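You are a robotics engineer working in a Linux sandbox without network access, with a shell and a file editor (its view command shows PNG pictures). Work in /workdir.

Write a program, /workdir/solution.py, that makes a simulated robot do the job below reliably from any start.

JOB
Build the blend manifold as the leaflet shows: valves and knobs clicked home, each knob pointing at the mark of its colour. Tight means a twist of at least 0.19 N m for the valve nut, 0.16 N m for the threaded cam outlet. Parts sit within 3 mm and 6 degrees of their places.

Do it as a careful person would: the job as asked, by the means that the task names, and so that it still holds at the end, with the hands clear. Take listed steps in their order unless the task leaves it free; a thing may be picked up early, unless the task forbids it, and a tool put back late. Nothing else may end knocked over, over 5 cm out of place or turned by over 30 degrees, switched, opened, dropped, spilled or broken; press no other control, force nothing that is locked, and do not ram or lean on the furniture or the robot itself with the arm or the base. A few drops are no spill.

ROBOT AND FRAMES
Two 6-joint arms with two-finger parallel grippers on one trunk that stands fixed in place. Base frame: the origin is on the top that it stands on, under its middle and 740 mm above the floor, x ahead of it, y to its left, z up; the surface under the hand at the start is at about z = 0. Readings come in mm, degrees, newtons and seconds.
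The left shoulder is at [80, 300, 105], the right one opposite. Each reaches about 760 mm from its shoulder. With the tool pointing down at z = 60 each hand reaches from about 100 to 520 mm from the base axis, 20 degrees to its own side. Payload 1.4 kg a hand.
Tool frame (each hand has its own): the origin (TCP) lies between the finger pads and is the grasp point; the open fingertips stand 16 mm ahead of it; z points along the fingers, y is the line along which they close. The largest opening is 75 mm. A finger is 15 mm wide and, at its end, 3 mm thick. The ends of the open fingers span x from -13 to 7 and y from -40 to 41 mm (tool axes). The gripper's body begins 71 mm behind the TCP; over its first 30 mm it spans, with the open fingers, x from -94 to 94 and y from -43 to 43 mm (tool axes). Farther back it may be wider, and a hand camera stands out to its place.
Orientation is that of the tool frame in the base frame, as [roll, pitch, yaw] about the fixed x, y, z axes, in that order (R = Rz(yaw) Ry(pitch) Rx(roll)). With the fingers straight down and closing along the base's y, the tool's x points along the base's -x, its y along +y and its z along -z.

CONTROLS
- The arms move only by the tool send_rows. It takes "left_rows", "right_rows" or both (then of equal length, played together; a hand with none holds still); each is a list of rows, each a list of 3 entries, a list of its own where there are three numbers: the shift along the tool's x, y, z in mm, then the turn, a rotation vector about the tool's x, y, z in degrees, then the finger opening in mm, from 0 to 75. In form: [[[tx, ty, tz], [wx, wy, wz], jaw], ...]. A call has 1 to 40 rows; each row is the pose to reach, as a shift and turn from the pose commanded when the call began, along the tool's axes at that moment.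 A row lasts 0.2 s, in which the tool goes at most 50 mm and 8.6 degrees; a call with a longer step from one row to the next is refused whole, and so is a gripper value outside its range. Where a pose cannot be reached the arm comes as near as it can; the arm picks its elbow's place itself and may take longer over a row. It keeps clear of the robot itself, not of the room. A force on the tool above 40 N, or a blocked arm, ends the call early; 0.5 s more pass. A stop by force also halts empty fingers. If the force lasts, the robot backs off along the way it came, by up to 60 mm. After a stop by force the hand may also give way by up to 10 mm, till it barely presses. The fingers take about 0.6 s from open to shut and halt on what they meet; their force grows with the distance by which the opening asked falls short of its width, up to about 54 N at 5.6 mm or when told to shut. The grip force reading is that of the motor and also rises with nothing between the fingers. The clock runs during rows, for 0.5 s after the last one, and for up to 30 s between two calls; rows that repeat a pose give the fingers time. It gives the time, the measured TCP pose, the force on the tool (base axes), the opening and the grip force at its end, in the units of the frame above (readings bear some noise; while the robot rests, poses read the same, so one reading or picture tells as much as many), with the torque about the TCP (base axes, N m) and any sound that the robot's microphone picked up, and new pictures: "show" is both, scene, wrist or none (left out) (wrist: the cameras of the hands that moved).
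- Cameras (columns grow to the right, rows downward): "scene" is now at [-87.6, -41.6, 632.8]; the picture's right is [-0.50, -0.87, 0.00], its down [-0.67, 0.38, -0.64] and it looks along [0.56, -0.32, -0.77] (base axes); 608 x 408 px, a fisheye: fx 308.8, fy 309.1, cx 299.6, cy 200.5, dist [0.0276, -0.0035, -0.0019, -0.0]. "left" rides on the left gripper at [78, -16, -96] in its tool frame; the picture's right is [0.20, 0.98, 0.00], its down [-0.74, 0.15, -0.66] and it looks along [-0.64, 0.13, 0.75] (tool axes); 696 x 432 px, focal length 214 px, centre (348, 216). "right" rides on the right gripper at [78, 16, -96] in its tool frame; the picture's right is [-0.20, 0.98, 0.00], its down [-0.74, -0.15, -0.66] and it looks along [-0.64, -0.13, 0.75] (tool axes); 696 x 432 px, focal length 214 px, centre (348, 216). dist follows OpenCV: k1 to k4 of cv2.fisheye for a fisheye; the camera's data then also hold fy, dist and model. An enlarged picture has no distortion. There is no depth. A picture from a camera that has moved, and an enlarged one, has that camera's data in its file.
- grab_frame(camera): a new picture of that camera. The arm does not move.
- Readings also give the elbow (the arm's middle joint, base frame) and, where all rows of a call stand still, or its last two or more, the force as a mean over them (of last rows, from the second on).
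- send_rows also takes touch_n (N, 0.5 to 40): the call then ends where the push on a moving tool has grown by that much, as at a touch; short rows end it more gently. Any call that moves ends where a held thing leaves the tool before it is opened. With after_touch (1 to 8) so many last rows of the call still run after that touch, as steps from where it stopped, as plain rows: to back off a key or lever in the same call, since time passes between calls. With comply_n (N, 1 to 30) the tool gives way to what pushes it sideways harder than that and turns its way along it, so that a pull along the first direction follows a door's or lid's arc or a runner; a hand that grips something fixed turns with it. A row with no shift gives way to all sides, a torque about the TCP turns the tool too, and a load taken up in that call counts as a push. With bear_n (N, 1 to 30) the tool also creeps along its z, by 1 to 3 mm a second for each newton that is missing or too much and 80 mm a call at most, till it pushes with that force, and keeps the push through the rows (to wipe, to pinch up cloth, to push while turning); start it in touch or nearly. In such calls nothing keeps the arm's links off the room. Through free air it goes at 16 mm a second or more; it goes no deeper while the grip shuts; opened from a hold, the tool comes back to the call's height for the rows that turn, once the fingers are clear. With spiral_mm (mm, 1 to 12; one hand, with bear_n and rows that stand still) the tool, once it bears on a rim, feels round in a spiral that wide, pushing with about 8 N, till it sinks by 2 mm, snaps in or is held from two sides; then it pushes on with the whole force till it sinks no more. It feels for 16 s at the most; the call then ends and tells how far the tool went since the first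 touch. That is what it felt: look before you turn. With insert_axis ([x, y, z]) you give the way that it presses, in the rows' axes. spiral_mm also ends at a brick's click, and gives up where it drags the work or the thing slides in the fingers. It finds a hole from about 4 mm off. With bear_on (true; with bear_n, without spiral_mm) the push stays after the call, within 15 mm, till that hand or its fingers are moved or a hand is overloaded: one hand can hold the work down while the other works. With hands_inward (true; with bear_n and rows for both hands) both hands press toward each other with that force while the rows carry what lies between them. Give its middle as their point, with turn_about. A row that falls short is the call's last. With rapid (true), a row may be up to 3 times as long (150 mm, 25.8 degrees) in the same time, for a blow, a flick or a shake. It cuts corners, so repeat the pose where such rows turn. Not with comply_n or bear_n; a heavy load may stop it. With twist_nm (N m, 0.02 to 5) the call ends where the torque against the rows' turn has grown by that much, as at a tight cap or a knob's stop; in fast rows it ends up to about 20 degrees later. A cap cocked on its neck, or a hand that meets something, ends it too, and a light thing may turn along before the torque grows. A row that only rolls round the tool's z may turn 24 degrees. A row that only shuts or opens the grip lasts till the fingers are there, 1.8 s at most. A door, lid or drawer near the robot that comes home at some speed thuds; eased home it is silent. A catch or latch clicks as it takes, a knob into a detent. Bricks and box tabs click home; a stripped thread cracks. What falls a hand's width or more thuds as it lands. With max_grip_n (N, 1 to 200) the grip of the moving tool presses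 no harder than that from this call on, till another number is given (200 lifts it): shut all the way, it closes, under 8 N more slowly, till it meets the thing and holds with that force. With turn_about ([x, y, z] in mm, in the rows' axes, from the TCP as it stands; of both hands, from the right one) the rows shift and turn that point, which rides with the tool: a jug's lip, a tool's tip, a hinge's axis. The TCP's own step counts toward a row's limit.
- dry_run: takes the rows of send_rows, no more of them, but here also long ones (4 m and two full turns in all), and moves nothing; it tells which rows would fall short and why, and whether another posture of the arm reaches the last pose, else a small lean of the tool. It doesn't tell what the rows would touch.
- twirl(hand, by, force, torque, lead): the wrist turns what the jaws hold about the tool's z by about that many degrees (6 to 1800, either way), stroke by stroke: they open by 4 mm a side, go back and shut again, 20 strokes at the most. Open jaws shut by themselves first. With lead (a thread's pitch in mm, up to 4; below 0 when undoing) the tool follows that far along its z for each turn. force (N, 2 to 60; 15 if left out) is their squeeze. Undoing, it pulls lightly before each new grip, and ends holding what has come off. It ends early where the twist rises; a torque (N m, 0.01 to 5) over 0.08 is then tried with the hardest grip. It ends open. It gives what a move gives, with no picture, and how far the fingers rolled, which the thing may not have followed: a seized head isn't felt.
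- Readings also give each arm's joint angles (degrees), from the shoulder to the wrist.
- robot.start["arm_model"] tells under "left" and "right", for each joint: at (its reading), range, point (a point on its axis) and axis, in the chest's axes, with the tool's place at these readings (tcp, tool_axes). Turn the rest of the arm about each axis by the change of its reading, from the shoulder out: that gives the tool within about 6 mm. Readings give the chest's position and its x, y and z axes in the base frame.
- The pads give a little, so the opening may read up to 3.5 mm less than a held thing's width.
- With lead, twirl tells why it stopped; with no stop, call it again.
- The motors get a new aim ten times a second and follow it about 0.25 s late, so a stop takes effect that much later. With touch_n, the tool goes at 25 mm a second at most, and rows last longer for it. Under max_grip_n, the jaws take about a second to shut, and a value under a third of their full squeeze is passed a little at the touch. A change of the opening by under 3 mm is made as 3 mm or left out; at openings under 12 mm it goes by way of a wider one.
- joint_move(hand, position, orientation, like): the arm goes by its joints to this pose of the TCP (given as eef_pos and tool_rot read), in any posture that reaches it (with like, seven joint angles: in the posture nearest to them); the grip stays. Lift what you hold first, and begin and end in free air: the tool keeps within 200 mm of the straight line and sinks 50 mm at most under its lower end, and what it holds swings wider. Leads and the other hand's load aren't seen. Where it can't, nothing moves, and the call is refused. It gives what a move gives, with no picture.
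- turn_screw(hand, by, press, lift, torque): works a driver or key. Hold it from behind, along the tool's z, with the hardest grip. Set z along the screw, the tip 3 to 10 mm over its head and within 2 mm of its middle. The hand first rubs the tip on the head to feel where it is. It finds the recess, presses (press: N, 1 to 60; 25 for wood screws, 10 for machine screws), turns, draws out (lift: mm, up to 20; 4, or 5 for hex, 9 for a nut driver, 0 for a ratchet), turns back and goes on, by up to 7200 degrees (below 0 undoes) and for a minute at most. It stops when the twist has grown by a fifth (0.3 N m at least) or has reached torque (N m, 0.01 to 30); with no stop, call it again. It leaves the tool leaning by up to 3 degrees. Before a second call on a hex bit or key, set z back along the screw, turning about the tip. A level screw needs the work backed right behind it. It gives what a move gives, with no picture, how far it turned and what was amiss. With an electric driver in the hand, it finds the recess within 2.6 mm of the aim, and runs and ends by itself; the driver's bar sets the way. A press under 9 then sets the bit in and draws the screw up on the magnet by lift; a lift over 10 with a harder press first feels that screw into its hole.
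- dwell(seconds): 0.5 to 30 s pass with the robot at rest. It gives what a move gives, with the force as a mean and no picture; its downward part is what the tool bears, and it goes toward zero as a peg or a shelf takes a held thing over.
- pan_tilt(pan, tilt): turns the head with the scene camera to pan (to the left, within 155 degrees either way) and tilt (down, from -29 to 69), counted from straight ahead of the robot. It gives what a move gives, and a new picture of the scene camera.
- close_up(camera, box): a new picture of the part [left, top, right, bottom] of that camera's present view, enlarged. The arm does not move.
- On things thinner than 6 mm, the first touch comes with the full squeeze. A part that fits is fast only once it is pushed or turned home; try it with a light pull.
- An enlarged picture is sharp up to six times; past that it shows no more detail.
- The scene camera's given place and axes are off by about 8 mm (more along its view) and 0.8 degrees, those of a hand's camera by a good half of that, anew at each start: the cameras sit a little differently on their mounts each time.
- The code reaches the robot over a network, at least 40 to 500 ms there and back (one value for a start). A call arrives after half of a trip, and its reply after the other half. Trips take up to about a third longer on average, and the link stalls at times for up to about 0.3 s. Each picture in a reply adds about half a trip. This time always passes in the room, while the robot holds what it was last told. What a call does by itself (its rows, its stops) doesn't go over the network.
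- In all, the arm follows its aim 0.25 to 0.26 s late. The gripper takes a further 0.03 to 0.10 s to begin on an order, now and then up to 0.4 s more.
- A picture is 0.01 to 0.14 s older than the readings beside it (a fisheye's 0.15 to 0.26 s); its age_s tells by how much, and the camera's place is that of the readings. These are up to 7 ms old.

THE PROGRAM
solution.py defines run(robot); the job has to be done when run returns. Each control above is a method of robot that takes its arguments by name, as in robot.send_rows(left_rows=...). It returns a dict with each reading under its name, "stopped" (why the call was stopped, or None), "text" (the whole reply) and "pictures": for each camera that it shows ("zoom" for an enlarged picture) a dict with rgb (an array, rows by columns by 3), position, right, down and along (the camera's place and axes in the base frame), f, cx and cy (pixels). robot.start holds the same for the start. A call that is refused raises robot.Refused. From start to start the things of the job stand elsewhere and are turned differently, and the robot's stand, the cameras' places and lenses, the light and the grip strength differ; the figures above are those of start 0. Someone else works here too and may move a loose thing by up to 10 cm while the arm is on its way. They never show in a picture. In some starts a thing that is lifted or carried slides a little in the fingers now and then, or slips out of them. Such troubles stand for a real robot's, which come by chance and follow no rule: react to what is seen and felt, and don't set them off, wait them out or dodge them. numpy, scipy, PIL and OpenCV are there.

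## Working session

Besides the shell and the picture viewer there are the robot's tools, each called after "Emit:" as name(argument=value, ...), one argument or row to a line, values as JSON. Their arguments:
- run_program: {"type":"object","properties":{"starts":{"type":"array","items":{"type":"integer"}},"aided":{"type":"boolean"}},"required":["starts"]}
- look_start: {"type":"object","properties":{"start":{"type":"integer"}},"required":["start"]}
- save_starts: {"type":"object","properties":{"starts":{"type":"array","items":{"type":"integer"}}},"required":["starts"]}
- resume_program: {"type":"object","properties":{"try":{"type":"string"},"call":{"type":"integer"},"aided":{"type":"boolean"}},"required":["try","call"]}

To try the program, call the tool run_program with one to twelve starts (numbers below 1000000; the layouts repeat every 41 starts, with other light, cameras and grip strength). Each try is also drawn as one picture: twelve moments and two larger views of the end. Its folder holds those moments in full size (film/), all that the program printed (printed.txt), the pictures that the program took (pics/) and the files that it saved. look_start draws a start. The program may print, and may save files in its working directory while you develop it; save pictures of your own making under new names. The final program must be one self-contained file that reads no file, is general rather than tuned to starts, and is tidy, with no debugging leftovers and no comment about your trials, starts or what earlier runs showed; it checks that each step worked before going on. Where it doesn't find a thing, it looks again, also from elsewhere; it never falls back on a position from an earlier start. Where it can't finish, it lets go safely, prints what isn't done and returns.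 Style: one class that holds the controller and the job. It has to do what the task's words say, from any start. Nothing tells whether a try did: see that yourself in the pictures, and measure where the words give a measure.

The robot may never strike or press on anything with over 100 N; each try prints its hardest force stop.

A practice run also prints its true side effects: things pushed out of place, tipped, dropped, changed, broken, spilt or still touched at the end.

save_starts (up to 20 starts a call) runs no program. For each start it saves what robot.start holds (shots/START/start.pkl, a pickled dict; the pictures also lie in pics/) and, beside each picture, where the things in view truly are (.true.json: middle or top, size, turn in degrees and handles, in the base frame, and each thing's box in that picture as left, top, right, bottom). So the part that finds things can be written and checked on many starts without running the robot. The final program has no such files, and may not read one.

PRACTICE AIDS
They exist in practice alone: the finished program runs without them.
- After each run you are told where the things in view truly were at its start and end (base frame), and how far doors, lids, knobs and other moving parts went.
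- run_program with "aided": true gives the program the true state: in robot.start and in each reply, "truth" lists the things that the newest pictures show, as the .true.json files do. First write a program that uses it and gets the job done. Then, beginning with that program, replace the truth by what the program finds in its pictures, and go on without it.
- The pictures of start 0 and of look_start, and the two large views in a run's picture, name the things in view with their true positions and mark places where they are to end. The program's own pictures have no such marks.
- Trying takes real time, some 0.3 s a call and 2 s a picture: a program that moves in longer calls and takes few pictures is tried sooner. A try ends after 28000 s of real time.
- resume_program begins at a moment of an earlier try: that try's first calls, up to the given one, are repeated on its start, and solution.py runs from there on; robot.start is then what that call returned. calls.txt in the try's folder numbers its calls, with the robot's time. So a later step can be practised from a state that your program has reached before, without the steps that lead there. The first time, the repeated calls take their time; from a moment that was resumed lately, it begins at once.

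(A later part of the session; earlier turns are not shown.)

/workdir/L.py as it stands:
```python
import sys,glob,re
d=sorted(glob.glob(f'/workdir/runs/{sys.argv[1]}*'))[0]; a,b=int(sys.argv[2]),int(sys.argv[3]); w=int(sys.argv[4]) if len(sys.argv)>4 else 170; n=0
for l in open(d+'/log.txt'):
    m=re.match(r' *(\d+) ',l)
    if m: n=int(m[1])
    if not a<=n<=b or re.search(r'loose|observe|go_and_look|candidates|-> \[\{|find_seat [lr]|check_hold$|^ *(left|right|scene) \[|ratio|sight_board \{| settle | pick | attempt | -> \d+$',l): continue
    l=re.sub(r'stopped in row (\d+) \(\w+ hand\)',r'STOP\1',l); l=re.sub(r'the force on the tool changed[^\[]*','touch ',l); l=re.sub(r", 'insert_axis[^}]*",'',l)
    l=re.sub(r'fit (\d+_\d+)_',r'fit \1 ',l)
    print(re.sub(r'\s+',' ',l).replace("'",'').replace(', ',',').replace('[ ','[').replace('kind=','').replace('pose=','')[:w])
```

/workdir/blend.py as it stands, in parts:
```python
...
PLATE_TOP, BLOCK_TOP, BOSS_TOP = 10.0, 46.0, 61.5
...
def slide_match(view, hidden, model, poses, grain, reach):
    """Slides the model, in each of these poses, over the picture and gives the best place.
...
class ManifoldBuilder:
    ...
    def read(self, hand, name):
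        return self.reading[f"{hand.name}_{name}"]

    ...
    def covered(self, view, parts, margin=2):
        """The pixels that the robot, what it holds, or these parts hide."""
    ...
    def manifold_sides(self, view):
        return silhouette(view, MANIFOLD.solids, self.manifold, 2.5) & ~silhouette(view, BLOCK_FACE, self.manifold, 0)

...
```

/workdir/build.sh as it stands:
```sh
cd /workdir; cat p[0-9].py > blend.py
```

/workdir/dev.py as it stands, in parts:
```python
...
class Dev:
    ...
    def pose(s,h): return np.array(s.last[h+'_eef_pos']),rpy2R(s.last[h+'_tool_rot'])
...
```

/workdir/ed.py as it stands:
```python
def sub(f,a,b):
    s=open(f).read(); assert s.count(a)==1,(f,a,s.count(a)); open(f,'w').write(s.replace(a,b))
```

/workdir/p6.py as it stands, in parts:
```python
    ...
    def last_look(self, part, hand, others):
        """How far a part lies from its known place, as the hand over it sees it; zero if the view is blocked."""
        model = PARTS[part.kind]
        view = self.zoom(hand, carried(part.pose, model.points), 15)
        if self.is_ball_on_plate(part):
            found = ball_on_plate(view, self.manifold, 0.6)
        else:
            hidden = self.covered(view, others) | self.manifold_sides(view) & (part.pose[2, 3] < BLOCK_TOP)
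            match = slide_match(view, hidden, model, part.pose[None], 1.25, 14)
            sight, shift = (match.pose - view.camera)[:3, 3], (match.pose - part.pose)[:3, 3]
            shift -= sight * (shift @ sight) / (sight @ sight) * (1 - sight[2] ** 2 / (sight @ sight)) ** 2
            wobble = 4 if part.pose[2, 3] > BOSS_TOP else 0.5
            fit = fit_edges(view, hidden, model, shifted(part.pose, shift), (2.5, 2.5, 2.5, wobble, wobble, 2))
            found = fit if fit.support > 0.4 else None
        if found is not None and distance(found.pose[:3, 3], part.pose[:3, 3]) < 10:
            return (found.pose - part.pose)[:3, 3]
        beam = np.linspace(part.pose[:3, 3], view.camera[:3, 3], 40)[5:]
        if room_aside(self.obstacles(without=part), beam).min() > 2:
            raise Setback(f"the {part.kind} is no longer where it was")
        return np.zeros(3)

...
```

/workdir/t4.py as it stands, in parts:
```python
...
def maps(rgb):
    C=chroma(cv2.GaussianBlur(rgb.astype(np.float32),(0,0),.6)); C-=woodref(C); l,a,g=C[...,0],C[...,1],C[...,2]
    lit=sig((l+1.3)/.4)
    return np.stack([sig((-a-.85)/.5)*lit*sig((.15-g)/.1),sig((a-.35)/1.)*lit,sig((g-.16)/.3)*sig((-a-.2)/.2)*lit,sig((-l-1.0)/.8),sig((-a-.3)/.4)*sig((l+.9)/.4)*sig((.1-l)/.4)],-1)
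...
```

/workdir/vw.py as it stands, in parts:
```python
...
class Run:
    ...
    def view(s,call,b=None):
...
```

```bash
cd /workdir && cat p2.py p3.py
```

```text
# ---------------------------------------------------------------- pictures

def log_colours(rgb):
    """Brightness, warmth and greenness of each pixel, on a log scale."""
    red, green, blue = cv2.split(np.log(rgb + 4))
    return np.dstack([(red + green + blue) / 3, red - blue, green - (red + blue) / 2])


def wood_colour(rgb):
    """The table's colour in a picture; all other colours are judged against it."""
    pixels = log_colours(cv2.blur(rgb.astype(np.float32), (3, 3)))[::3, ::3].reshape(-1, 3)
    light, warm, green = pixels.T
    pixels = pixels[(warm > 0.28) & (warm < 0.9) & (green > 0) & (green < 0.16) & (light > 3.8)]
    if len(pixels) < 800:
        return None
    return np.median(pixels[pixels[:, 1] > np.percentile(pixels[:, 1], 85) - 0.12], 0)


def above(value, level, width):
    return np.clip(0.5 + (value - level) / width, 0, 1)


def colour_maps(rgb, wood, blur):
    """How much each pixel looks like each material, from 0 to 1; brightness counts against the wood round it."""
    def smoothed(image):
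        small = cv2.resize(image, (width // 8, height // 8), interpolation=cv2.INTER_AREA)
        return cv2.resize(cv2.GaussianBlur(small, (0, 0), blur / 8), (width, height))

    light, warm, green = cv2.split(log_colours(rgb) - wood.astype(np.float32))
    is_wood = ((abs(warm) < 0.1) & (abs(green) < 0.06)).astype(np.float32)
    height, width = light.shape
    light = light - smoothed(light * is_wood) / (smoothed(is_wood) + 0.08)
    lit = above(light, -1.5, 0.4)
    plain = above(-abs(green + 0.04), -0.14, 0.1)
    black = above(-light - 1.5 * warm, 0.85, 0.4) * above(-light, 0.2, 0.2)
    return {
        "wood": above(-abs(warm), -0.17, 0.12) * plain * above(light, -0.9, 0.3),
        "white": (above(-abs(warm + 0.36), -0.17, 0.12) * plain
                  * above(light - 1.5 * np.maximum(-0.4 - warm, 0), -0.15, 0.3)),
        "black": np.maximum(black * above(warm, -0.5, 0.12) * plain, above(-light, 1.15, 0.3)),
        "glossy black": plain * (above(-abs(warm + 0.36), -0.2, 0.12) * above(-light, 0.05, 0.3)
                                 + above(-light - 4 * warm.clip(0), 0.65, 0.3)),
        "hole": above(-light, 1.0, 0.8),
        "grey": above(-warm, 0.3, 0.4) * above(light, -0.95, 0.4) * above(-light, -0.15, 0.4) * above(warm, -0.9, 0.2),
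        "brass": above(warm + 2 * green, 0.35, 0.4) * above(warm, 0.1, 0.2) * lit,
        "blue": above(-warm, 0.9, 0.4) * above(-green, -0.15, 0.1) * lit,
        "yellow": above(warm + 2 * green, 0.9, 0.8) * above(green, 0.12, 0.1) * lit,
        "green": above(green, 0.17, 0.25) * above(-warm, 0.1, 0.2) * lit,
    }


def make_view(picture, camera, wood):
    """A picture with its camera's pose and its colour maps."""
    rgb = cv2.GaussianBlur(picture["rgb"].astype(np.float32), (0, 0), 0.8)
    return Record(rgb=rgb, maps=colour_maps(rgb, wood, 40 * picture["f"] / max(camera[2, 3], 150)),
                  camera=camera, f=picture["f"], middle=np.array([picture["cx"], picture["cy"]]) - 0.5)


def seen_from(view, pose):
    """The same view with all places counted in the frame of this pose."""
    return Record(**{**vars(view), "camera": inverse(pose) @ view.camera})


def given_camera(picture):
    pose = frame(picture["position"])
    pose[:3, :3] = Rotation.from_matrix(np.c_[picture["right"], picture["down"], picture["along"]]).as_matrix()
    return pose


def pixels_of(view, points):
    """Where points given in the camera's frame show in the picture."""
    return view.middle + view.f * points[..., :2] / np.maximum(points[..., 2:], 4)


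def project(view, points):
    return pixels_of(view, carried(inverse(view.camera), points))


def on_plane(view, pixels, height):
    """The points at this height that show at these pixels."""
    flat = (np.asarray(pixels, float) - view.middle) / view.f
    rays = np.concatenate([flat, np.ones(flat.shape[:-1] + (1,))], -1) @ view.camera[:3, :3].T
    eye = view.camera[:3, 3]
    return eye + rays * ((height - eye[2]) / np.minimum(rays[..., 2:], -1e-3))


def visible(pixels, hidden):
    height, width = hidden.shape
    inside = (pixels > 2).all(-1) & (pixels < (width - 3, height - 3)).all(-1)
    index = np.clip(pixels, 0, (width - 1, height - 1)).astype(int)
    return inside & ~hidden[index[..., 1], index[..., 0]]


def fill_hull(image, pixels, value):
    corners = cv2.convexHull((np.clip(pixels, -2e4, 2e4) * 16).astype(np.int32))
    cv2.fillConvexPoly(image, corners, value, cv2.LINE_8, 4)


def silhouette(view, solids, pose, margin):
    """The pixels of these solids, grown by a margin in mm."""
    mask, into_camera = np.zeros(view.rgb.shape[:2], np.uint8), inverse(view.camera) @ pose
    for solid in solids:
        points = carried(into_camera, solid.points)
        if points[:, 2].min() < 5:
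            ahead, behind = points[points[:, 2] >= 5], points[points[:, 2] < 5]
            share = (ahead[:, None, 2:] - 5) / (ahead[:, None, 2:] - behind[None, :, 2:])
            points = np.vstack([ahead, (ahead[:, None] + share * (behind[None] - ahead[:, None])).reshape(-1, 3)])
        if len(points):
            fill_hull(mask, pixels_of(view, (points[:, None] + circle(margin, 0, count=6)).reshape(-1, 3)), 1)
    return mask > 0


def facing_prints(view, model, pose):
    """The prints that the camera sees; a hole only counts where it is seen from well above."""
    eye, prints = carried(inverse(pose), view.camera[:3, 3]), []
    for patch in model.prints:
        middle = patch.points.mean(0)
        steepness = (eye - middle)[2] / distance(eye, middle) * (-1 if middle[2] < 0 else 1)
        if steepness > (0.7 if patch.colour == "hole" else 0.2):
            prints.append(patch)
    return prints


def outline(view, model, pose, with_solids=True):
    """Points on the model's visible edges: place, outward direction in the picture, and colour."""
    into_camera = inverse(view.camera) @ pose
    solids, prints = model.solids if with_solids else [], facing_prints(view, model, pose)
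    found, hulls = [], []
    for item in solids + prints:
        pixels = pixels_of(view, carried(into_camera, item.points))
        order = cv2.convexHull(pixels.astype(np.float32), returnPoints=False)[:, 0]
        order = np.r_[order, order[0]]
        steps = np.diff(pixels[order], axis=0)
        normals = np.c_[steps[:, 1], -steps[:, 0]] / (np.linalg.norm(steps, axis=1, keepdims=True) + 1e-9)
        run = np.r_[0, np.cumsum(np.linalg.norm(np.diff(item.points[order], axis=0), axis=1))]
        stations = (np.arange(count := int(np.clip(run[-1] / 1.5, 30, 120))) + 0.5) * run[-1] / count
        points = np.stack([np.interp(stations, run, item.points[order, axis]) for axis in range(3)], 1)
        found.append((points, normals[np.searchsorted(run, stations) - 1], item.colour))
        hulls.append((normals, (normals * pixels[order[:-1]]).sum(1)))
    edges = []
    for number, (points, normals, colour) in enumerate(found):
        keep = np.ones(len(points), bool)
        if number < len(solids):
            beyond = pixels_of(view, carried(into_camera, points)) + 1.5 * normals
            for other, (sides, levels) in enumerate(hulls[:len(solids)]):
                if other != number:
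                    keep &= (beyond @ sides.T - levels).max(1) > 0
        edges.append((points[keep], normals[keep], np.full(keep.sum(), colour, "U8")))
    if not edges:
        return np.zeros((0, 3)), np.zeros((0, 2)), np.zeros(0, "U8")
    return tuple(np.concatenate(column) for column in zip(*edges))


def find_edges(view, hidden, pixels, normals, colours, reach, sharp):
    """How far along each normal the picture's edge lies, and whether there is one."""
    steps = np.arange(-reach - 2, reach + 2.01, 0.5)
    grid = (pixels[:, None] + steps[:, None] * normals[:, None]).astype(np.float32)
    match = np.zeros(grid.shape[:2], np.float32)
    for colour in set(colours) - {"any"}:
        rows = colours == colour
        match[rows] = cv2.remap(view.maps[colour], grid[rows], None, cv2.INTER_LINEAR)
    strength = match[:, :-6] - match[:, 6:]
    if sharp:
        rgb = cv2.remap(view.rgb, grid, None, cv2.INTER_CUBIC)
        brightness = np.linalg.norm(rgb, axis=2).mean(1, keepdims=True)
        contrast = np.linalg.norm(rgb[:, :-6] - rgb[:, 6:], axis=2) / (0.45 * brightness + 10)
        plausible = (colours == "any") | (match[:, :len(steps) // 2].max(1) > 0.35)
        strength = contrast * plausible[:, None]
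    steps = steps[3:-3]
    best = np.clip(np.argmax(strength * np.exp(-0.4 * (steps / reach) ** 2), 1), 1, len(steps) - 2)
    before, peak, after = (strength[np.arange(len(best)), best + k] for k in (-1, 0, 1))
    shift = steps[best] + 0.25 * np.clip((before - after) / np.minimum(before - 2 * peak + after, -1e-6), -2, 2)
    return shift, (peak > 0.22) & visible(pixels + shift[:, None] * normals, hidden)


def fit_edges(view, hidden, model, pose, spread, reach=3, with_solids=True, pivot=None):
    """Fits a model's pose to the edges that lie within reach of its outline.

    The spread is the doubt about the first pose, as shifts and turns about the pivot along the base axes.
    The result's support is the share of the visible outline that lies on edges.
    """
    pivot = pose[:3, 3] if pivot is None else pivot
    prior, total = np.diag(1 / np.array(spread, float) ** 2), np.zeros(6)
    for width in [w for w in (8, 6, 4, 3, 1.5, 0.8, 0.5, 0.5) if w <= reach]:
        points, normals, colours = outline(view, model, pose, with_solids)
        world = carried(pose, points)
        local = carried(inverse(view.camera), world)
        shown = (local[:, 2] > 15) & visible(pixels_of(view, local), hidden)
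        if shown.sum() < 12:
            return Record(pose=pose, support=0.0, hits=0, information=np.zeros((6, 6)))
        world, local, normals, colours = world[shown], local[shown], normals[shown], colours[shown]
        scale = view.f / local[:, 2]
        window = max(2.0, round(width * np.median(scale)))
        shifts, good = find_edges(view, hidden, pixels_of(view, local), normals, colours, window, width < 1)
        across = np.c_[normals, -(normals * local[:, :2]).sum(1) / local[:, 2]] @ view.camera[:3, :3].T
        rows = np.c_[across, np.radians(np.cross(world - pivot - total[:3], across))][good]
        gaps, widths = (shifts / scale)[good], np.maximum(width / 3, 0.45 / scale)[good]
        step = np.zeros(6)
        for _ in range(5):
            weights = 0.25 / widths ** 2 / (1 + ((gaps - rows @ step) / widths) ** 2) ** 1.5
            information = rows.T @ (rows * weights[:, None])
            step = np.linalg.solve(information + prior, rows.T @ (gaps * weights) - prior @ total)
        about = frame(pivot + total[:3])
        pose = nudged(about, step) @ inverse(about) @ pose
        total += step
    hits = int((abs(gaps - rows @ step) < np.maximum(2 * widths, 0.55)).sum())
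    return Record(pose=pose, support=hits / shown.sum(), hits=hits, information=information)


def slide_match(view, hidden, model, poses, grain, reach):
    """Slides the model, in each of these poses, over the picture and gives the best place.

    All poses share one place; grain is the step and reach the range, in mm. The gain is the area that
    looks as it should, less the area that does not.
    """
    place = poses[0][:3, 3]
    sight = carried(inverse(view.camera), place)
    axis = np.cross(UP, sight) + 1e-9
    turn = frame(turn=axis / np.linalg.norm(axis) * np.degrees(np.arctan2(np.linalg.norm(axis), sight[2])))
    local = Record(camera=view.camera @ turn, f=np.linalg.norm(sight) / grain, middle=np.zeros(2))
    half = int(min(abs(project(local, carried(np.array(poses), model.points))).max() + 3, 150))
    slack = int(reach / grain)
    local.middle += half
    columns, rows = np.meshgrid(*[np.arange(-half - slack, half + slack + 1)] * 2)
    grid = pixels_of(view, carried(turn, np.dstack([columns, rows, np.full(rows.shape, local.f)]))).astype(np.float32)
    shown = cv2.remap((~hidden).astype(np.float32), grid, None, cv2.INTER_NEAREST)
    colours = sorted({item.colour for item in model.solids + model.prints} - {"any"})
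    gains = [(cv2.remap(view.maps[colour], grid, None, cv2.INTER_LINEAR) - 0.45) * shown for colour in colours]
    best = Record(gain=-np.inf)
    for pose in poses:
        labels = np.zeros((2 * half + 1,) * 2, np.uint8)
        eye = carried(inverse(pose), view.camera[:3, 3])
        solids = sorted(model.solids, key=lambda solid: -distance(solid.points.mean(0), eye))
        for item in solids + facing_prints(view, model, pose):
            label = colours.index(item.colour) + 1 if item.colour in colours else 0
            fill_hull(labels, project(local, carried(pose, item.points)), label)
        scores = sum(cv2.matchTemplate(gain, (labels == number + 1).astype(np.float32), cv2.TM_CCORR)
                     for number, gain in enumerate(gains))
        row, column = np.unravel_index(np.argmax(scores), scores.shape)
        if scores[row, column] * grain ** 2 > best.gain:
            moved = on_plane(local, local.middle + (column - slack, row - slack), place[2])
            seen = shown[row:row + len(labels), column:column + len(labels)][labels > 0].sum()
            best = Record(gain=scores[row, column] * grain ** 2, pose=shifted(pose, moved - place),
                          likeness=0.45 + scores[row, column] / (seen + 1), seen=seen / (labels > 0).sum())
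    return best


def largest_blob(view, mask, height):
    """The largest patch of a mask: its pixels, where it lies at this height, and its area in square mm."""
    mask = cv2.morphologyEx(np.uint8(mask), cv2.MORPH_OPEN, np.ones((3, 3)))
    count, labels, stats, centres = cv2.connectedComponentsWithStats(mask)
    if count < 2:
        return None, None, 0
    places = on_plane(view, centres[1:], height)
    local = carried(inverse(view.camera), places)
    areas = stats[1:, 4] * (local[:, 2] / view.f) ** 2 * local[:, 2] / np.linalg.norm(local, axis=1)
    largest = np.argmax(areas)
    return labels == largest + 1, places[largest], areas[largest]


def find_grey(view, hidden, model, height):
    """Pose of the manifold or the board: the best match around the large grey patches."""
    grey = (view.maps["grey"] > 0.6) & (view.maps["white"] < 0.5) & ~hidden
    best = Record(gain=0, pose=None)
    for _ in range(3):
        blob, place, area = largest_blob(view, grey, height)
        if area < 2500:
            break
        grey &= ~blob
        match = slide_match(view, hidden, model, posed((*place[:2], 0), np.arange(0, 360, 5)), 3, 75)
        if match.likeness > 0.65 and match.gain > best.gain:
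            best = match
    return best.pose


def ball_on_plate(view, manifold, least):
    """A ball on the manifold's plate, or None. The two are alike in colour, so it goes by how round an edge is."""
    x, y = np.mgrid[-59:60:1.2, -171:182:1.2]
    is_beside = (abs(x) > 50) | (y < -147) | (y > 157)
    centres = carried(manifold, np.c_[x[is_beside], y[is_beside], np.full(is_beside.sum(), PLATE_TOP + 8)])
    sights = centres - view.camera[:3, 3]
    sideways = np.cross(sights, view.camera[:3, 1])
    axes = np.stack([sideways, np.cross(sights, sideways)], 1)
    rays = circle(1, 0, count=40)[:, :2] @ (axes / np.linalg.norm(axes, axis=2, keepdims=True))
    core, inner, outer = (project(view, centres[:, None] + radius * rays).astype(np.float32) for radius in (3.5, 7, 9))
    inside, outside = (cv2.remap(np.log(view.rgb + 4), ring, None, cv2.INTER_LINEAR) for ring in (inner, outer))
    across = abs(inside - outside).max(2)
    along = abs(np.roll(inside + outside, 1, 1) - np.roll(inside + outside, -1, 1)).max(2) / 2
    merits = (across / np.hypot(across, 1.5 * along + 0.02) * visible(outer, view.hidden)).mean(1)
    merits *= cv2.remap(view.maps["white"], core, None, cv2.INTER_LINEAR).mean(1) > 0.35
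    return Record(kind="ball", pose=frame(centres[np.argmax(merits)]), seen=1) if merits.max() > least else None


def resting_poses(kind, place, tilt):
    return posed(place, np.arange(0, 360, 15) if tilt % 180 or kind in COLOURS else [0], tilt)


def at_rest(kind, pose):
    """The same pose without a round part's spin, and exactly level if it stands on an end."""
    tilt = 0 if kind == "ball" else tilt_of(pose)
    if 20 < tilt < 160:
        return pose if kind in COLOURS else posed(pose[:3, 3], heading_of(pose[:3, 2]), tilt)
    tilt = 0 if tilt < 90 else 180
    return posed(pose[:3, 3], heading_of(pose[:3, 0]) + tilt if kind in COLOURS else 0, tilt)


def match_part(view, hidden, kinds, fallen, pixel, level, reach):
    """The part, of one of these kinds, that best explains the picture within reach of a pixel; None if none does.

    The level is the height of what it rests on. The fallen kinds are also tried in poses that only a fall leads to.
    """
    matches = []
    for kind in kinds:
        for rest in RESTS[kind] + (TUMBLED.get(kind, ()) if kind in fallen else ()):
            poses = resting_poses(kind, on_plane(view, pixel, level + rest[1]), rest[0])
            matches.append(slide_match(view, hidden, PARTS[kind], poses, 1.25, reach))
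            matches[-1].kind, matches[-1].is_usual = kind, rest in RESTS[kind]
    most, parts = max(match.gain for match in matches), []
    for match in matches:
        rival = max(other.gain for other in matches if other.kind == match.kind)
        if match.gain >= max(0.75 * rival, 25) and match.likeness > 0.62 and match.seen > 0.4:
            model, free = PARTS[match.kind], level > 0 or 20 < tilt_of(match.pose) < 160
            spread = (4, 4, 5 if level > 0 else 1.2, *(2 * [8 if free else 0.5]), 12)
            fit = fit_edges(view, hidden, model, match.pose, spread)
            halo = silhouette(view, model.solids, fit.pose, 7) & ~silhouette(view, model.solids, fit.pose, 2) & ~hidden
            if fit.support > 0.45 and view.maps[COLOUR_OF[match.kind]][halo].sum() <= 0.35 * halo.sum():
                parts.append(Record(kind=match.kind, pose=at_rest(match.kind, fit.pose), seen=match.seen,
                                    merit=fit.support + 0.5 * match.gain / most + 0.12 * match.is_usual))
    return max(parts, key=lambda part: part.merit, default=None)


def find_parts(view, hidden, kinds, fallen, level_at):
    """The loose parts of these kinds in a picture; level_at gives the height of the top that shows at a pixel."""
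    parts = []
    for colour in dict.fromkeys(COLOUR_OF[kind] for kind in kinds):
        alike, mask = [kind for kind in kinds if COLOUR_OF[kind] == colour], view.maps[colour] > 0.55
        for _ in range(14):
            blob, place, area = largest_blob(view, mask & ~hidden, 12)
            if area < (70 if colour == "white" else 200):
                break
            pixel = project(view, place)
            part = match_part(view, hidden, alike, fallen, pixel, level_at(view, pixel), 24) if area < 5000 else None
            if part is None:
                mask = mask & ~blob
            else:
                parts.append(part)
                hidden = hidden | silhouette(view, PARTS[part.kind].solids, part.pose, 1.5)
    return parts
```

```bash
cd /workdir && cat devrun.py S.py L.sh stub_job.txt; cat resume.txt; ls runs | tail -15; df -h /workdir | tail -1
```

```text
"""dev-only tracing wrapper round blend.py"""
import blend, numpy as np, cv2, time, pickle, traceback, os, functools, glob
from blend import *
np.set_printoptions(precision=1,suppress=True,linewidth=200)
class G: f=None; b=None; n=0; calls=0; depth=0; truth={}; t0=time.time(); fits=[]
def log(*a): print(f'{G.calls:4d}','  '*G.depth,*a,file=G.f,flush=True)
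def P(T): return f'{T[:3,3].round(1)} t{tilt_of(T):.0f} h{heading_of(T[:3,2]) if 8<tilt_of(T)<172 else heading_of(T[:3,0]):.0f}'
def brief(x):
    if isinstance(x,np.ndarray): return P(x) if x.shape==(4,4) else str(x.round(1)) if x.size<8 else f'<{x.shape}>'
    if isinstance(x,Record) and hasattr(x,'root'): return x.name
    if isinstance(x,Record): return '{'+' '.join(f'{k}={brief(v)}' for k,v in vars(x).items() if k in('kind','pose','hand','cost','stage','name','hold'))+'}'
    if isinstance(x,float): return f'{x:.2f}'
    if isinstance(x,(list,tuple)): return '['+' '.join(map(brief,x[:4]))+']'
    return str(x)[:160]
def overlay(view,hidden,model,poses,solids,name):
    im=(np.clip((view.rgb/255.)**.7,0,1)*255).astype(np.uint8)[:,:,::-1].copy(); im[hidden]=(im[hidden]*.7+np.array([50,0,50])).astype(np.uint8)
    for pose,col in zip(poses,((255,200,0),(0,0,255))):
        for u in project(view,carried(pose,outline(view,model,pose,solids)[0])): cv2.circle(im,tuple(int(np.clip(v+.5,-9999,9999)) for v in u),1,col,-1)
    cv2.putText(im,name,(4,16),0,.55,(0,255,255),1); cv2.imwrite(f'fits/{name.split()[0]}.jpg',im)
QUIET={'kinds_left','is_ball_on_plate','call','read','read_joints','true_joints','joints_to_ask','joints','tool','push','is_holding','send','run_joints','run_line','asked','obstacles','camera_pose','look','zoom','look_from_head','covered','clutter','level_at','viewpoints','doubt','sight','calibrate','take_turn','tool_costs','grip_costs','seat_pose','glide','shift','stages','__init__','held_pose','travel','manifold_sides','lookouts','ease','rise','tool_for','nearest_hand','twist','seat','best_grip','awkwardness','insist','sits_right','shut_on','approach','park','tuck','set_jaw','table_margin'}
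def trace(name,fn):
    @functools.wraps(fn)
    def w(s,*a,**k):
        log(name,*map(brief,a)); G.depth+=1
        try: r=fn(s,*a,**k)
        except ValueError as e:
            log('VALUEERROR',traceback.format_exc()); raise
        except Setback as e:
            if not getattr(e,'told',0): log('SETBACK',e); e.told=1
            raise
        finally: G.depth-=1
        if r is not None: log(' ->',brief(r))
        if name in('observe',): log('   loose',' '.join(f'{p.kind}{p.pose[:3,3].round().astype(int)}' for p in s.loose).replace('  ',' '))
        if name in('calibrate_arm',): log('   man',P(s.manifold),*[f'\n        {c.name} {np.array2string(c.errors.ravel(),precision=2)}' for c in s.cameras])
        return r
    return w
def install():
    if getattr(blend,'_traced',0): return
    blend._traced=1; B=ManifoldBuilder
    for n,fn in list(vars(B).items()):
        if callable(fn) and n not in QUIET: setattr(B,n,trace(n,fn))
    call=B.call
    def c(s,control,**k):
        G.calls+=1; r=call(s,control,**k)
        for t in r.get('truth') or []: G.truth[t['name'],tuple(t['centre'])]=t
        if control=='send_rows':
            h='left' if 'left_rows' in k else 'right'; H=s.hands[h=='right']; T=s.tool(H); known=('time_s','left_','right_','chest','head pan','left joints','right joints','truth','stopped','stops so')
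            ex=[l[:90] for l in r['text'].split('\n') if l and not l.startswith(known)]
            log('.',h[0],len(k[h+'_rows']),{a:b for a,b in k.items() if 'rows' not in a} or '',T[:3,3].round(1),f't{180-tilt_of(T):.0f} r{s.read_joints(H)[5]:.0f}','F',r[h+'_contact_force'],'Tz',r[h+'_torque'][2],'w',r[h+'_width'],(r['stopped'] or '')[:70],ex or '')
        return r
    B.call=c
    fe=blend.fit_edges
    def f(view,hidden,model,pose,spread,reach=3,with_solids=True,pivot=None):
        r=fe(view,hidden,model,pose,spread,reach,with_solids,pivot)
        import sys; who=sys._getframe(1); fr=who.f_code.co_name
        if fr=='match_part' and who.f_locals['reach']>20: return r
        G.n+=1; kind=[k for k,m in PARTS.items() if m is model] or ['man' if model is MANIFOLD else 'other']
        name=f'{G.calls:04d}_{G.n}_{kind[0]} {fr} s{r.support:.2f}'; overlay(view,hidden,model,(pose,r.pose),with_solids,name)
        log('fit',name,'n',r.hits,P(r.pose),'d',(r.pose[:3,3]-pose[:3,3]).round(1),offset(inverse(pose)@r.pose)[3:].round(1)); return r
    blend.fit_edges=f
def start(robot):
    G.f=open('log.txt','w'); G.calls=G.n=G.depth=0; G.truth={}; G.t0=time.time(); os.makedirs('fits',exist_ok=True); install()
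    if robot.start['time_s']>0:
        d,G.calls=open('/workdir/resume.txt').read().split(); G.calls=int(G.calls)
        b=ManifoldBuilder.__new__(ManifoldBuilder); S=sorted((int(f.split('_')[-1][:-4]),f) for f in glob.glob(f'/workdir/runs/{d}/state_*.pkl')); c,f=[x for x in S if x[0]<=G.calls][-1]; load(b,f); b.robot=robot
        if c!=G.calls:
            b.reading.update(robot.start)
            for h in b.hands:
                h.aim=tool_pose(h,b.read_joints(h)); h.jaw=b.read(h,'width')
                if abs(b.read_joints(h)[0]-PARKED[0])>10: b.hand=h
        return b
    return ManifoldBuilder(robot)
def save(b,name): pickle.dump({k:v for k,v in vars(b).items() if k!='robot'},open(name,'wb'))
def load(b,name):
    vars(b).update(pickle.load(open(name,'rb')))
    for h in b.hands: h.mishaps=[]
    if not hasattr(b,'fallen'): b.fallen=set()
def job(robot,last=13):
    b=start(robot); blend.print=log
    try:
        if robot.start['time_s']==0: b.insist(b.prepare)
        for n in range(len(b.seated),last):
            save(b,f'state_{n}_{G.calls}.pkl'); log('=== STEP',n,STEPS[n],'t',b.reading['time_s'],'real',round(time.time()-G.t0)); b.insist(b.attempt,n)
        save(b,f'state_{last}_{G.calls}.pkl'); b.park(b.hand); log('=== DONE real',round(time.time()-G.t0),'cpu',round(time.process_time()),'rss',__import__('resource').getrusage(0).ru_maxrss//1000)
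        if last==13: b.look_from_head(b.manifold[:3,3],190)
    except Exception: log('=== FAILED',traceback.format_exc())
import sys,glob,re
for d in sorted(glob.glob(f'runs/{sys.argv[1]}*'),key=lambda d:int(d.split('start')[1])):
    out=[]; L=open(d+'/log.txt').read().split('\n')
    for i,l in enumerate(L):
        w=l.split()
        if len(w)<2: continue
        if w[1]=='===' and w[2]=='STEP': out.append(f'|{w[3]}@{w[0]}')
        elif w[1]=='===': out.append(' '.join(w[2:5])+'@'+w[0]+(' '+[x for x in L[i:] if re.match(r'\S*(Error|Setback)',x)][-1][:90] if w[2]=='FAILED' else ''))
        elif w[1]=='Setback:': out.append(f'\n      [{w[0]} {" ".join(w[2:])[:60]}]')
        elif w[1] in('shove','set_down','press_from_above','put_away'): out.append(w[1][:5])
    print(d[5:],' '.join(out))
python /workdir/L.py "$@"
import os; os.environ["OPENBLAS_NUM_THREADS"]="1"
import sys; sys.path.insert(0,'/workdir')
from devrun import *
def run(robot): job(robot,13)
043_start14 841
047_start14
048_start14
050_start10
050_start14
050_start19
050_start23
050_start25
050_start26
050_start27
050_start28
050_start29
050_start42
050_start49
050_start56
tmp
/dev/vda        252G   12G   70G  14% /
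```

```bash
cd /workdir && python - <<'E'
from ed import sub
sub('p6.py','''            hidden = self.covered(view, others) | self.manifold_sides(view) & (part.pose[2, 3] < BLOCK_TOP)
            match = slide_match(view, hidden, model, part.pose[None], 1.25, 14)
''','''            view.maps["white"] = np.maximum(view.maps["white"], view.maps["black"])  # the hand casts a shadow
            hidden = self.covered(view, others) | self.manifold_sides(view) & (part.pose[2, 3] < BLOCK_TOP)
            match = slide_match(view, hidden, model, part.pose[None], 1.25, 14)
''')
E
sh build.sh; python S.py 050; sh L.sh 050_start14 500 550 170 | tail -70
```

```text
050_start10 |0@93 |1@116 |2@142 |3@171 set_d |4@222 set_d |5@270 set_d set_d |6@389 |7@482 |8@585 |9@677 |10@705 |11@732 |12@760 
      [763 there is no way to take the outlet to its seat.] 
      [788 there is no way to take the outlet to its seat.] 
      [796 there is no way to take the outlet to its seat.] 
      [821 there is no way to take the outlet to its seat.] 
      [851 there is no way to take the outlet to its seat.] 
      [877 there is no way to take the outlet to its seat.] 
      [885 there is no way to take the outlet to its seat.] 
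      [910 there is no way to take the outlet to its seat.] FAILED Traceback (most@912 blend.Setback: a step has failed again and again
050_start14 |0@93 |1@117 |2@139 |3@167 
      [181 the valve slipped in the fingers.] set_d 
      [215 there is no clear way.] put_a set_d set_d |4@272 set_d |5@351 set_d 
      [382 the valve is no longer where it was.] 
      [547 the valve does not go onto its seat.] put_a set_d |6@602 |7@726 |8@825 |9@927 |10@953 |11@982 |12@1007 DONE real 2068@1117
050_start19 |0@91 |1@114 |2@137 |3@176 set_d |4@249 set_d |5@297 set_d |6@366 
      [372 the nut is no longer where it was.] |7@488 |8@585 |9@686 
      [696 there is no room to hold the blue that way.] put_a set_d |10@753 |11@782 |12@807 set_d 
      [924 send_rows was refused: row 1 steps farther than a row can; n] 
      [939 send_rows was refused: row 1 steps farther than a row can; n] 
      [954 send_rows was refused: row 1 steps farther than a row can; n] DONE real 1806@975
050_start23 |0@94 |1@117 |2@147 |3@171 set_d |4@223 set_d |5@292 set_d |6@359 |7@455 |8@613 |9@729 |10@758 |11@785 
      [792 the fingers met something on the way to the green.] |12@842 DONE real 1725@1009
050_start25 |0@94 |1@118 |2@144 |3@169 set_d |4@240 set_d |5@295 set_d |6@347 |7@444 |8@559 |9@677 |10@708 |11@735 |12@765 DONE real 1619@863
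050_start26 |0@93 |1@117 |2@142 |3@167 set_d |4@214 set_d 
      [228 the valve slipped in the fingers.] set_d |5@309 set_d |6@360 |7@479 |8@570 |9@661 |10@686 |11@710 |12@736 set_d DONE real 1569@863
050_start27 |0@94 |1@117 |2@141 |3@173 set_d |4@226 set_d |5@320 set_d 
      [349 the valve is no longer where it was.] |6@431 |7@524 |8@620 |9@736 set_d |10@780 set_d |11@827 |12@851 set_d DONE real 1677@965
050_start28 |0@92 |1@115 |2@138 |3@162 |4@190 set_d |5@253 set_d |6@300 |7@396 |8@495 |9@584 |10@609 |11@636 |12@664 set_d DONE real 1315@781
050_start29 |0@95 |1@121 |2@147 |3@170 set_d 
      [200 the valve is no longer where it was.] |4@247 set_d 
      [278 the valve is no longer where it was.] 
      [306 the valve is no longer where it was.] 
      [314 there is no clear way.] 
      [340 there is no clear way.] set_d |5@400 set_d |6@459 |7@555 |8@650 |9@756 |10@784 |11@809 |12@836 set_d DONE real 1798@984
050_start42 |0@93 |1@117 |2@139 |3@161 set_d |4@209 set_d |5@276 set_d 
      [307 the valve slipped in the fingers.] set_d 
      [430 the valve is no longer where it was.] 
      [440 the valve is no longer where it was.] 
      [467 the valve is no longer where it was.] set_d 
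      [503 the valve slipped in the fingers.] set_d |6@567 |7@659 |8@755 |9@847 |10@871 set_d |11@916 
      [927 the green slipped in the fingers.] |12@974 DONE real 1884@1090
050_start49 |0@94 |1@121 |2@146 |3@170 set_d |4@233 set_d set_d |5@357 set_d set_d |6@430 |7@549 |8@642 |9@737 |10@764 |11@789 |12@814 DONE real 1706@909
050_start56 |0@93 |1@118 |2@143 |3@165 set_d |4@225 set_d set_d |5@306 set_d |6@357 
      [362 the nut is no longer where it was.] |7@502 |8@613 |9@708 set_d |10@755 set_d |11@803 set_d |12@846 set_d DONE real 1803@963
 500 . r 2 [298.8 -238.7 107.9] t23 r-99 F [-0.6,0.6,-1.0] Tz -0.01 w 16.5 
 501 . r 2 [298.8 -238.7 107.9] t23 r-99 F [0.1,0.0,-1.4] Tz 0.01 w 16.5 
 502 . r 2 [298.4 -239. 108.1] t23 r-99 F [0.5,1.2,-0.1] Tz -0.04 w 16.5 
 503 . r 8 {touch_n: 7} [297.5 -239.6 96.7] t23 r-99 F [1.0,1.8,3.0] Tz 0.01 w 16.5 
 503 press right {} 
 504 . r 21 {touch_n: 18} [298.3 -240.6 90.2] t24 r-99 F [0.0,2.5,1.1] Tz -0.01 w 16.5 STOP10: touch 
 505 . r 29 {touch_n: 30} [298. -241.2 88.9] t26 r-98 F [-6.8,2.6,11.7] Tz 0.01 w 16.5 STOP11: touch 
 506 . r 2 [298.1 -241.1 89.4] t26 r-98 F [-4.0,0.8,1.8] Tz 0.02 w 16.5 
 506 -> False 
 507 . r 3 [291. -240.5 104.5] t24 r-98 F [-0.2,0.5,-2.0] Tz 0.01 w 16.5 
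 508 . r 2 [291.7 -238.4 106.9] t24 r-98 F [-0.7,-1.5,-0.9] Tz 0.03 w 16.5 
 509 . r 8 {touch_n: 7} [292.3 -240.6 99.6] t25 r-98 F [-0.4,-0.5,-1.2] Tz -0.01 w 16.5 STOP8: touch 
 510 . r 4 {touch_n: 12} [292.7 -241.1 99.1] t25 r-98 F [-0.6,2.2,5.1] Tz -0.01 w 16.5 
 511 . r 2 [292.6 -240.7 99.1] t25 r-98 F [-0.9,-0.5,1.6] Tz 0.01 w 16.5 
 511 press right {} 
 512 . r 21 {touch_n: 18} [297.4 -241.2 88.8] t27 r-98 F [-2.3,0.0,1.1] Tz 0.0 w 16.5 STOP13: touch 
 513 . r 29 {touch_n: 30} [297.7 -241.6 88.3] t28 r-98 F [-7.4,4.9,10.7] Tz -0.01 w 16.5 STOP10: touch 
 514 . r 2 [298. -241.5 88.5] t26 r-98 F [-4.7,2.0,3.2] Tz 0.04 w 16.5 
 514 -> False 
 515 . r 3 [296.4 -235.3 104.4] t23 r-98 F [-0.6,-1.0,-2.2] Tz 0.01 w 16.5 
 516 . r 2 [296.5 -236.6 106.6] t23 r-98 F [-0.7,0.3,-1.9] Tz 0.0 w 16.5 
 517 . r 2 [296. -236.2 106.9] t23 r-98 F [0.0,0.1,-1.5] Tz 0.03 w 16.5 
 518 . r 8 {touch_n: 7} [296.7 -236.8 99.1] t24 r-98 F [-0.4,-1.0,-0.2] Tz 0.02 w 16.5 STOP8: touch 
 519 . r 4 {touch_n: 12} [296. -237.4 97.1] t24 r-98 F [0.4,-1.0,2.5] Tz -0.01 w 16.5 
 519 press right {} 
 520 . r 21 {touch_n: 18} [298.1 -239.9 89.1] t26 r-98 F [-0.9,1.5,0.0] Tz 0.0 w 16.5 STOP12: touch 
 521 . r 29 {touch_n: 30} [297.8 -241.1 87.6] t28 r-97 F [-7.6,5.5,12.8] Tz 0.01 w 16.5 STOP11: touch 
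 522 . r 2 [298.3 -240.8 88.4] t28 r-97 F [-2.9,-0.8,0.4] Tz 0.01 w 16.5 
 522 -> False 
 523 . r 3 [290.2 -242.6 104.7] t24 r-98 F [0.6,0.7,-0.2] Tz 0.02 w 16.5 
 524 . r 2 [293.1 -241.6 106.9] t24 r-98 F [-1.4,-1.0,-1.6] Tz 0.0 w 16.5 
 525 . r 8 {touch_n: 7} [295.2 -243.9 99.1] t25 r-99 F [-2.6,-1.4,4.4] Tz 0.03 w 16.5 
 526 . r 2 [295.9 -244.4 98.9] t25 r-99 F [-2.5,0.4,3.8] Tz -0.02 w 16.5 
 526 press right {} 
 527 . r 21 {touch_n: 18} [295.7 -245.4 99.3] t25 r-99 F [-0.5,-1.4,-0.7] Tz -0.04 w 16.5 STOP6: touch 
 527 -> False 
 528 . r 3 [293.2 -232.8 106.5] t23 r-97 F [-0.4,-0.8,-0.9] Tz 0.01 w 16.5 
 529 . r 2 [293.2 -234.3 106.7] t23 r-97 F [1.5,2.2,-0.2] Tz 0.0 w 16.5 
 530 . r 2 [292.5 -235.4 106.9] t23 r-98 F [0.6,-0.1,-0.3] Tz -0.01 w 16.5 
 531 . r 2 [292.8 -236.1 107.7] t23 r-98 F [0.1,0.7,-1.8] Tz -0.03 w 16.5 
 532 . r 8 {touch_n: 7} [293.4 -238. 98.6] t24 r-97 F [-0.6,-0.1,-1.1] Tz 0.02 w 16.5 STOP8: touch 
 533 . r 4 {touch_n: 12} [294.9 -237.9 98.1] t25 r-97 F [-1.6,-1.1,4.3] Tz 0.01 w 16.5 
 534 . r 2 [294.7 -237.5 98. ] t25 r-97 F [-0.1,-1.3,2.7] Tz 0.02 w 16.5 
 534 press right {} 
 535 . r 21 {touch_n: 18} [296.9 -240.1 88.2] t27 r-96 F [-0.4,-0.2,1.9] Tz 0.03 w 16.5 STOP14: touch 
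 536 . r 29 {touch_n: 30} [297.7 -241.1 86.3] t30 r-96 F [-7.5,3.9,11.0] Tz 0.02 w 16.5 STOP12: touch 
 537 . r 2 [297.6 -241.5 86.5] t29 r-96 F [-3.0,3.5,3.0] Tz 0.02 w 16.5 
 537 -> False 
 538 . r 3 [296.1 -241.2 103.2] t23 r-99 F [-0.7,-0.6,-2.0] Tz 0.0 w 16.5 
 539 . r 2 [296.1 -242.2 105.7] t23 r-100 F [0.1,0.9,-1.4] Tz -0.04 w 16.5 
 540 . r 2 [295.7 -241. 107.3] t23 r-100 F [0.5,0.4,-0.6] Tz -0.02 w 16.5 
 541 . r 2 [295.8 -241.5 108. ] t23 r-100 F [0.6,0.4,-1.0] Tz -0.02 w 16.5 
 542 . r 2 [295.7 -241. 107.6] t23 r-100 F [0.0,-0.8,-0.5] Tz -0.02 w 16.5 
 543 . r 8 {touch_n: 7} [297.9 -241.3 97. ] t24 r-100 F [-0.7,2.3,3.0] Tz -0.04 w 16.5 
 543 press right {} 
 544 . r 21 {touch_n: 18} [298.2 -242.1 96.6] t24 r-100 F [-3.4,2.2,4.3] Tz -0.01 w 16.5 STOP6: touch 
 545 . r 2 [298.3 -242.3 96.7] t24 r-100 F [-3.1,2.3,4.2] Tz -0.03 w 16.5 
 546 . r 2 [298.1 -242.3 96.7] t24 r-100 F [-3.0,1.1,1.2] Tz -0.03 w 16.5 
 546 -> False 
 547 . r 4 [295. -238.4 130.5] t24 r-99 F [0.3,-0.1,-1.7] Tz 0.01 w 16.5 
 547 -> False 
 547 SETBACK the valve does not go onto its seat 
 547 Setback: the valve does not go onto its seat. 
 547 recover 
 548 . r 4 [295.3 -237.9 164.7] t24 r-98 F [-2.0,-1.3,-2.2] Tz 0.05 w 16.5 
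 548 put_away 
 548 set_down [110. 90. 22.5] t0 h0 
 549 . r 23 [121.6 71.6 73.3] t22 r85 F [-1.3,-3.7,-0.4] Tz 0.05 w 16.5 
 550 . r 2 [115.2 85.2 71.1] t24 r93 F [1.8,1.5,0.2] Tz 0.0 w 16.5 
```

```bash
cd /workdir && sh L.sh 050_start14 383 450 170 | cut -c1-170 | head -130
```

```text
 383 . r 3 [118.4 53.9 58.1] t52 r-16 F [1.1,1.3,0.6] Tz 0.01 w 35.4 
 384 . r 4 [118.4 53.4 92.6] t52 r-16 F [1.7,1.5,-1.9] Tz 0.03 w 35.4 
 384 examine valve -37.50 
 385 . r 12 [254.5 -174.2 102.6] t13 r-7 F [0.3,1.1,1.5] Tz 0.01 w 35.4 
 386 fit 0386_126 man find_seat s0.96 n 159 [299.4 -205.7 0.2] t0 h-0 d [0.7 -0.9 0.2] [0.1 0.4 -0.3] 
 387 bring valve -37.50 None 
 388 . r 4 [244.5 -160.1 204.7] t16 r-4 F [-0.2,0.1,-0.8] Tz 0.01 w 35.4 
 389 . r 23 [-71.5 -490.1 198.8] t14 r-3 F [0.2,-0.2,0.4] Tz 0.01 w 35.4 
 390 . r 9 [-275.3 -582.6 178.5] t19 r-3 F [0.5,0.2,0.9] Tz 0.01 w 35.4 
 404 plan {valve [118.7 71.6 14.1] t73 h-83} -37.50 
 404 -> {hand=right hold=[-2.6 -0. 15.5] t150 h-0 stage=[110. 110. 22.5] t0 h0 cost=8.63} 
 404 inspect {valve [118.7 71.6 14.1] t73 h-83} right 
 405 . r 20 [209. -477.7 200.8] t15 r-3 F [0.8,-1.6,0.2] Tz -0.01 w 35.4 
 406 . r 23 [105. 117.3 115.9] t15 r9 F [-0.9,-4.7,-1.9] Tz -0.01 w 35.4 
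 407 fit 0407_127 other sight_board s0.46 n 288 [234.7 84.8 1.1] t2 h-3 d [-7.1 0.4 1.1] [-0.5 -1.9 1. ] 
 408 fit 0408_128 valve match_part s0.86 n 122 [117.9 70.9 16.5] t72 h-84 d [-0.6 -0.4 2.5] [8.7 -18.3 -1.6] 
 408 fit 0408_129 valve match_part s0.58 n 69 [119.3 70.9 11.4] t112 h-72 d [0.2 -0.9 -0.1] [-2.7 2. -0.1] 
 408 fit 0408_130 valve match_part s0.87 n 125 [117.7 70.8 17.1] t71 h-84 d [-0.2 -0.2 1.1] [-5.7 -0.8 1.2] 
 408 -> {valve [117.9 70.9 16.5] t72 h-84} 
 408 plan {valve [117.9 70.9 16.5] t72 h-84} -37.50 
 408 -> {hand=right hold=[-1.6 -0. 17.4] t160 h-0 stage=None cost=7.50} 
 409 . r 7 [136.8 56.6 54.3] t55 r2 F [1.1,1.7,-2.0] Tz -0.05 w 35.4 
 409 last_look {valve [117.9 70.9 16.5] t72 h-84} right [{outlet [373.8 -57.2 15. ] t93 h-93} {nut [169.1 -241.6 9.8] t0 h0} {nut [250.1 -466.6 9.2] t0 h0} {nut [210.9 -3
 410 fit 0410_131 valve last_look s0.75 n 70 [117.3 70.6 18.1] t72 h-84 d [-0.4 -2. 0.4] [-0.2 0.4 0. ] 
 410 -> [-0.5 -0.3 1.6] 
 411 . r 3 [127.7 54.1 43.3] t55 r3 F [0.8,-0.3,1.2] Tz 0.05 w 35.4 
 412 . r 2 [128. 54.7 42. ] t55 r3 F [0.7,0.0,0.3] Tz 0.02 w 35.4 
 413 . r 10 {touch_n: 7} [120.1 55.5 27.7] t55 r4 F [0.0,-1.0,1.7] Tz 0.04 w 35.4 
 414 . r 3 {max_grip_n: 200} [120.7 55.8 27.8] t55 r4 F [0.0,-0.7,0.5] Tz 0.01 w 16.3 
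 415 . r 4 [136.8 54.9 57.2] t55 r1 F [0.0,-0.1,-1.8] Tz -0.03 w 16.3 
 416 fit 0416_132 valve check_hold s0.87 n 61 [-6.1 0.2 -17.6] t2 h-180 d [-1.5 0.2 -0.2] [1.5 1.3 0. ] 
 416 insert -37.50 
 417 . r 20 [295.8 -235.8 130.4] t21 r-99 F [-0.2,0.9,1.3] Tz -0.04 w 16.3 
 417 lower_onto_seat -37.50 1.80 
 418 fit 0418_133 valve check_hold s1.00 n 70 [-6.6 0.2 -17.4] t2 h-180 d [-0.1 -0. 0.1] [0.1 -0.1 0. ] 
 419 fit 0419_134 man find_seat s0.72 n 116 [299.1 -204.9 0.2] t0 h-0 d [0.4 -0.1 0.2] [-0. 0.1 -0.1] 
 420 . r 3 [293.7 -238.2 107.6] t21 r-99 F [0.6,1.1,0.9] Tz 0.03 w 16.3 
 421 . r 2 [295.4 -236.8 108.8] t21 r-99 F [-1.1,-0.5,-2.2] Tz -0.01 w 16.3 
 422 . r 2 [294.9 -236.7 108.2] t21 r-99 F [0.8,0.9,0.0] Tz -0.04 w 16.3 
 423 . r 2 [294.9 -236.7 108.2] t21 r-99 F [0.3,1.1,1.2] Tz 0.02 w 16.3 
 424 . r 2 [294.6 -236.9 108.2] t21 r-99 F [0.7,-0.3,-1.7] Tz 0.01 w 16.3 
 425 . r 8 {touch_n: 7} [294.8 -237.8 97.8] t21 r-99 F [-1.7,0.5,4.4] Tz 0.02 w 16.3 
 426 . r 2 [294.7 -237.4 97.8] t21 r-99 F [-0.6,1.2,4.7] Tz 0.02 w 16.3 
 427 . r 2 [294.8 -237.6 98.3] t21 r-99 F [-0.5,-1.3,0.6] Tz 0.02 w 16.3 
 427 press right {} 
 428 . r 21 {touch_n: 18} [297.1 -239.6 92.4] t23 r-99 F [0.9,0.6,0.6] Tz 0.0 w 16.3 STOP11: touch 
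 429 . r 29 {touch_n: 30} [297.3 -239.7 91.6] t23 r-99 F [-6.9,5.0,13.4] Tz -0.01 w 16.3 STOP12: touch 
 430 . r 2 [297.3 -240.1 91.9] t23 r-99 F [-2.2,0.3,-0.5] Tz -0.03 w 16.3 
 430 -> False 
 431 . r 3 [295.4 -237.2 106.4] t21 r-99 F [0.2,-1.5,-1.0] Tz -0.01 w 16.3 
 432 . r 2 [296.3 -237.5 108.2] t21 r-100 F [-1.5,-0.5,-1.5] Tz -0.07 w 16.3 
 433 . r 8 {touch_n: 7} [296.7 -237.9 97.2] t21 r-100 F [-2.7,-1.5,-1.2] Tz 0.02 w 16.3 STOP8: touch 
 434 . r 2 {touch_n: 12} [295.9 -237.8 96.9] t21 r-100 F [1.7,2.2,2.3] Tz 0.02 w 16.3 
 434 press right {} 
 435 . r 21 {touch_n: 18} [297.9 -239.1 92.5] t22 r-99 F [-2.7,-1.7,0.6] Tz 0.01 w 16.5 STOP10: touch 
 436 . r 29 {touch_n: 30} [297.8 -240.9 91.2] t23 r-99 F [-5.9,4.1,12.4] Tz 0.04 w 16.5 STOP11: touch 
 437 . r 2 [297.8 -240.7 92. ] t23 r-99 F [-3.9,2.4,3.7] Tz 0.01 w 16.5 
 437 -> False 
 438 . r 3 [292. -239.1 106.4] t21 r-99 F [0.1,0.7,-2.1] Tz -0.03 w 16.5 
 439 . r 2 [292.8 -238.4 108.3] t21 r-99 F [-1.5,-1.4,-0.3] Tz -0.01 w 16.5 
 440 . r 2 [293.6 -236.8 108.6] t21 r-99 F [-0.6,-0.2,0.7] Tz 0.01 w 16.5 
 441 . r 2 [293.5 -236.4 109. ] t21 r-99 F [-0.3,-2.0,-0.7] Tz 0.04 w 16.5 
 442 . r 2 [293.5 -236.4 109. ] t21 r-99 F [-0.2,-0.8,-0.5] Tz 0.0 w 16.5 
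 443 . r 8 {touch_n: 7} [294.5 -237.8 101.8] t21 r-99 F [-0.7,-0.8,-1.5] Tz 0.02 w 16.5 STOP7: touch 
 444 . r 4 {touch_n: 12} [294.1 -238.3 100.1] t22 r-99 F [0.7,0.8,6.9] Tz 0.02 w 16.5 
 445 . r 2 [294.1 -238.3 100.5] t22 r-99 F [1.1,1.8,3.7] Tz 0.0 w 16.5 
 445 press right {} 
 446 . r 21 {touch_n: 18} [297.2 -240.1 91.8] t24 r-99 F [-2.0,0.3,1.6] Tz 0.01 w 16.5 STOP13: touch 
 447 . r 29 {touch_n: 30} [297.5 -240.8 90.6] t25 r-98 F [-8.1,5.1,14.1] Tz 0.01 w 16.5 STOP10: touch 
 448 . r 2 [297.2 -240.6 91.3] t25 r-98 F [-3.2,0.9,0.4] Tz 0.01 w 16.5 
 448 -> False 
 449 . r 3 [294.4 -237.4 106.6] t21 r-100 F [-1.2,-0.7,-2.0] Tz -0.02 w 16.5 
 450 . r 2 [296.4 -235.3 108.3] t21 r-100 F [-0.1,-1.2,-1.1] Tz 0.0 w 16.5 
```

```bash
cd /workdir && python - <<'E'
import glob,re,collections
C=collections.Counter()
for d in sorted(glob.glob('runs/04[3-9]*')+glob.glob('runs/050*')):
    try: L=open(d+'/log.txt').read().split('\n')
    except: continue
    cur=None; kind=None
    for l in L:
        w=l.split()
        if len(w)<2: continue
        if w[1]=='===' and w[2]=='STEP': kind=w[4].strip("(',")
        if w[1]=='insert': cur=[]; at=w[0]
        if cur is not None:
            if 'touch_n: 18' in l: cur.append('a')
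            if 'touch_n: 30' in l: cur[-1]='B'
            if w[1] in('let_go','SETBACK'):
                if cur: 
                    C[kind if kind=='valve' else 'knob',''.join(cur),w[1]]+=1
                    if len(cur)>1: print(d,at,kind,''.join(cur),w[1])
                cur=None
for k,v in sorted(C.items()): print(k,v)
E
```

```text
(no output)
```

```bash
cd /workdir && grep -n -m6 -E "insert|touch_n|let_go" runs/050_start25/log.txt | cut -c1-200; grep -m3 "=== STEP" runs/050_start25/log.txt; grep -c "touch_n': 18" runs/050_start25/log.txt
```

```text
215: 102        . l 10 {'touch_n': 7} [375.4 193.9  22. ] t0 r-92 F [-2.0, 1.7, 0.0] Tz -0.01 w 34.0  
220: 105      insert 112.50
234: 113          . l 5 {'touch_n': 7} [286.3 -88.   81.6] t24 r-45 F [-0.7, 0.7, 0.1] Tz -0.01 w 15.0  
236: 113        let_go left 34.00
275: 129        . r 10 {'touch_n': 7} [206.7 -74.6  20.2] t1 r-80 F [-0.4, -1.9, 1.1] Tz -0.03 w 34.0  
280: 132      insert 37.50
  94  === STEP 0 ('ball', 112.5) t 179.3 real 168
 118  === STEP 1 ('ball', 37.5) t 223.7 real 201
 144  === STEP 2 ('ball', -37.5) t 276.7 real 241
8
```

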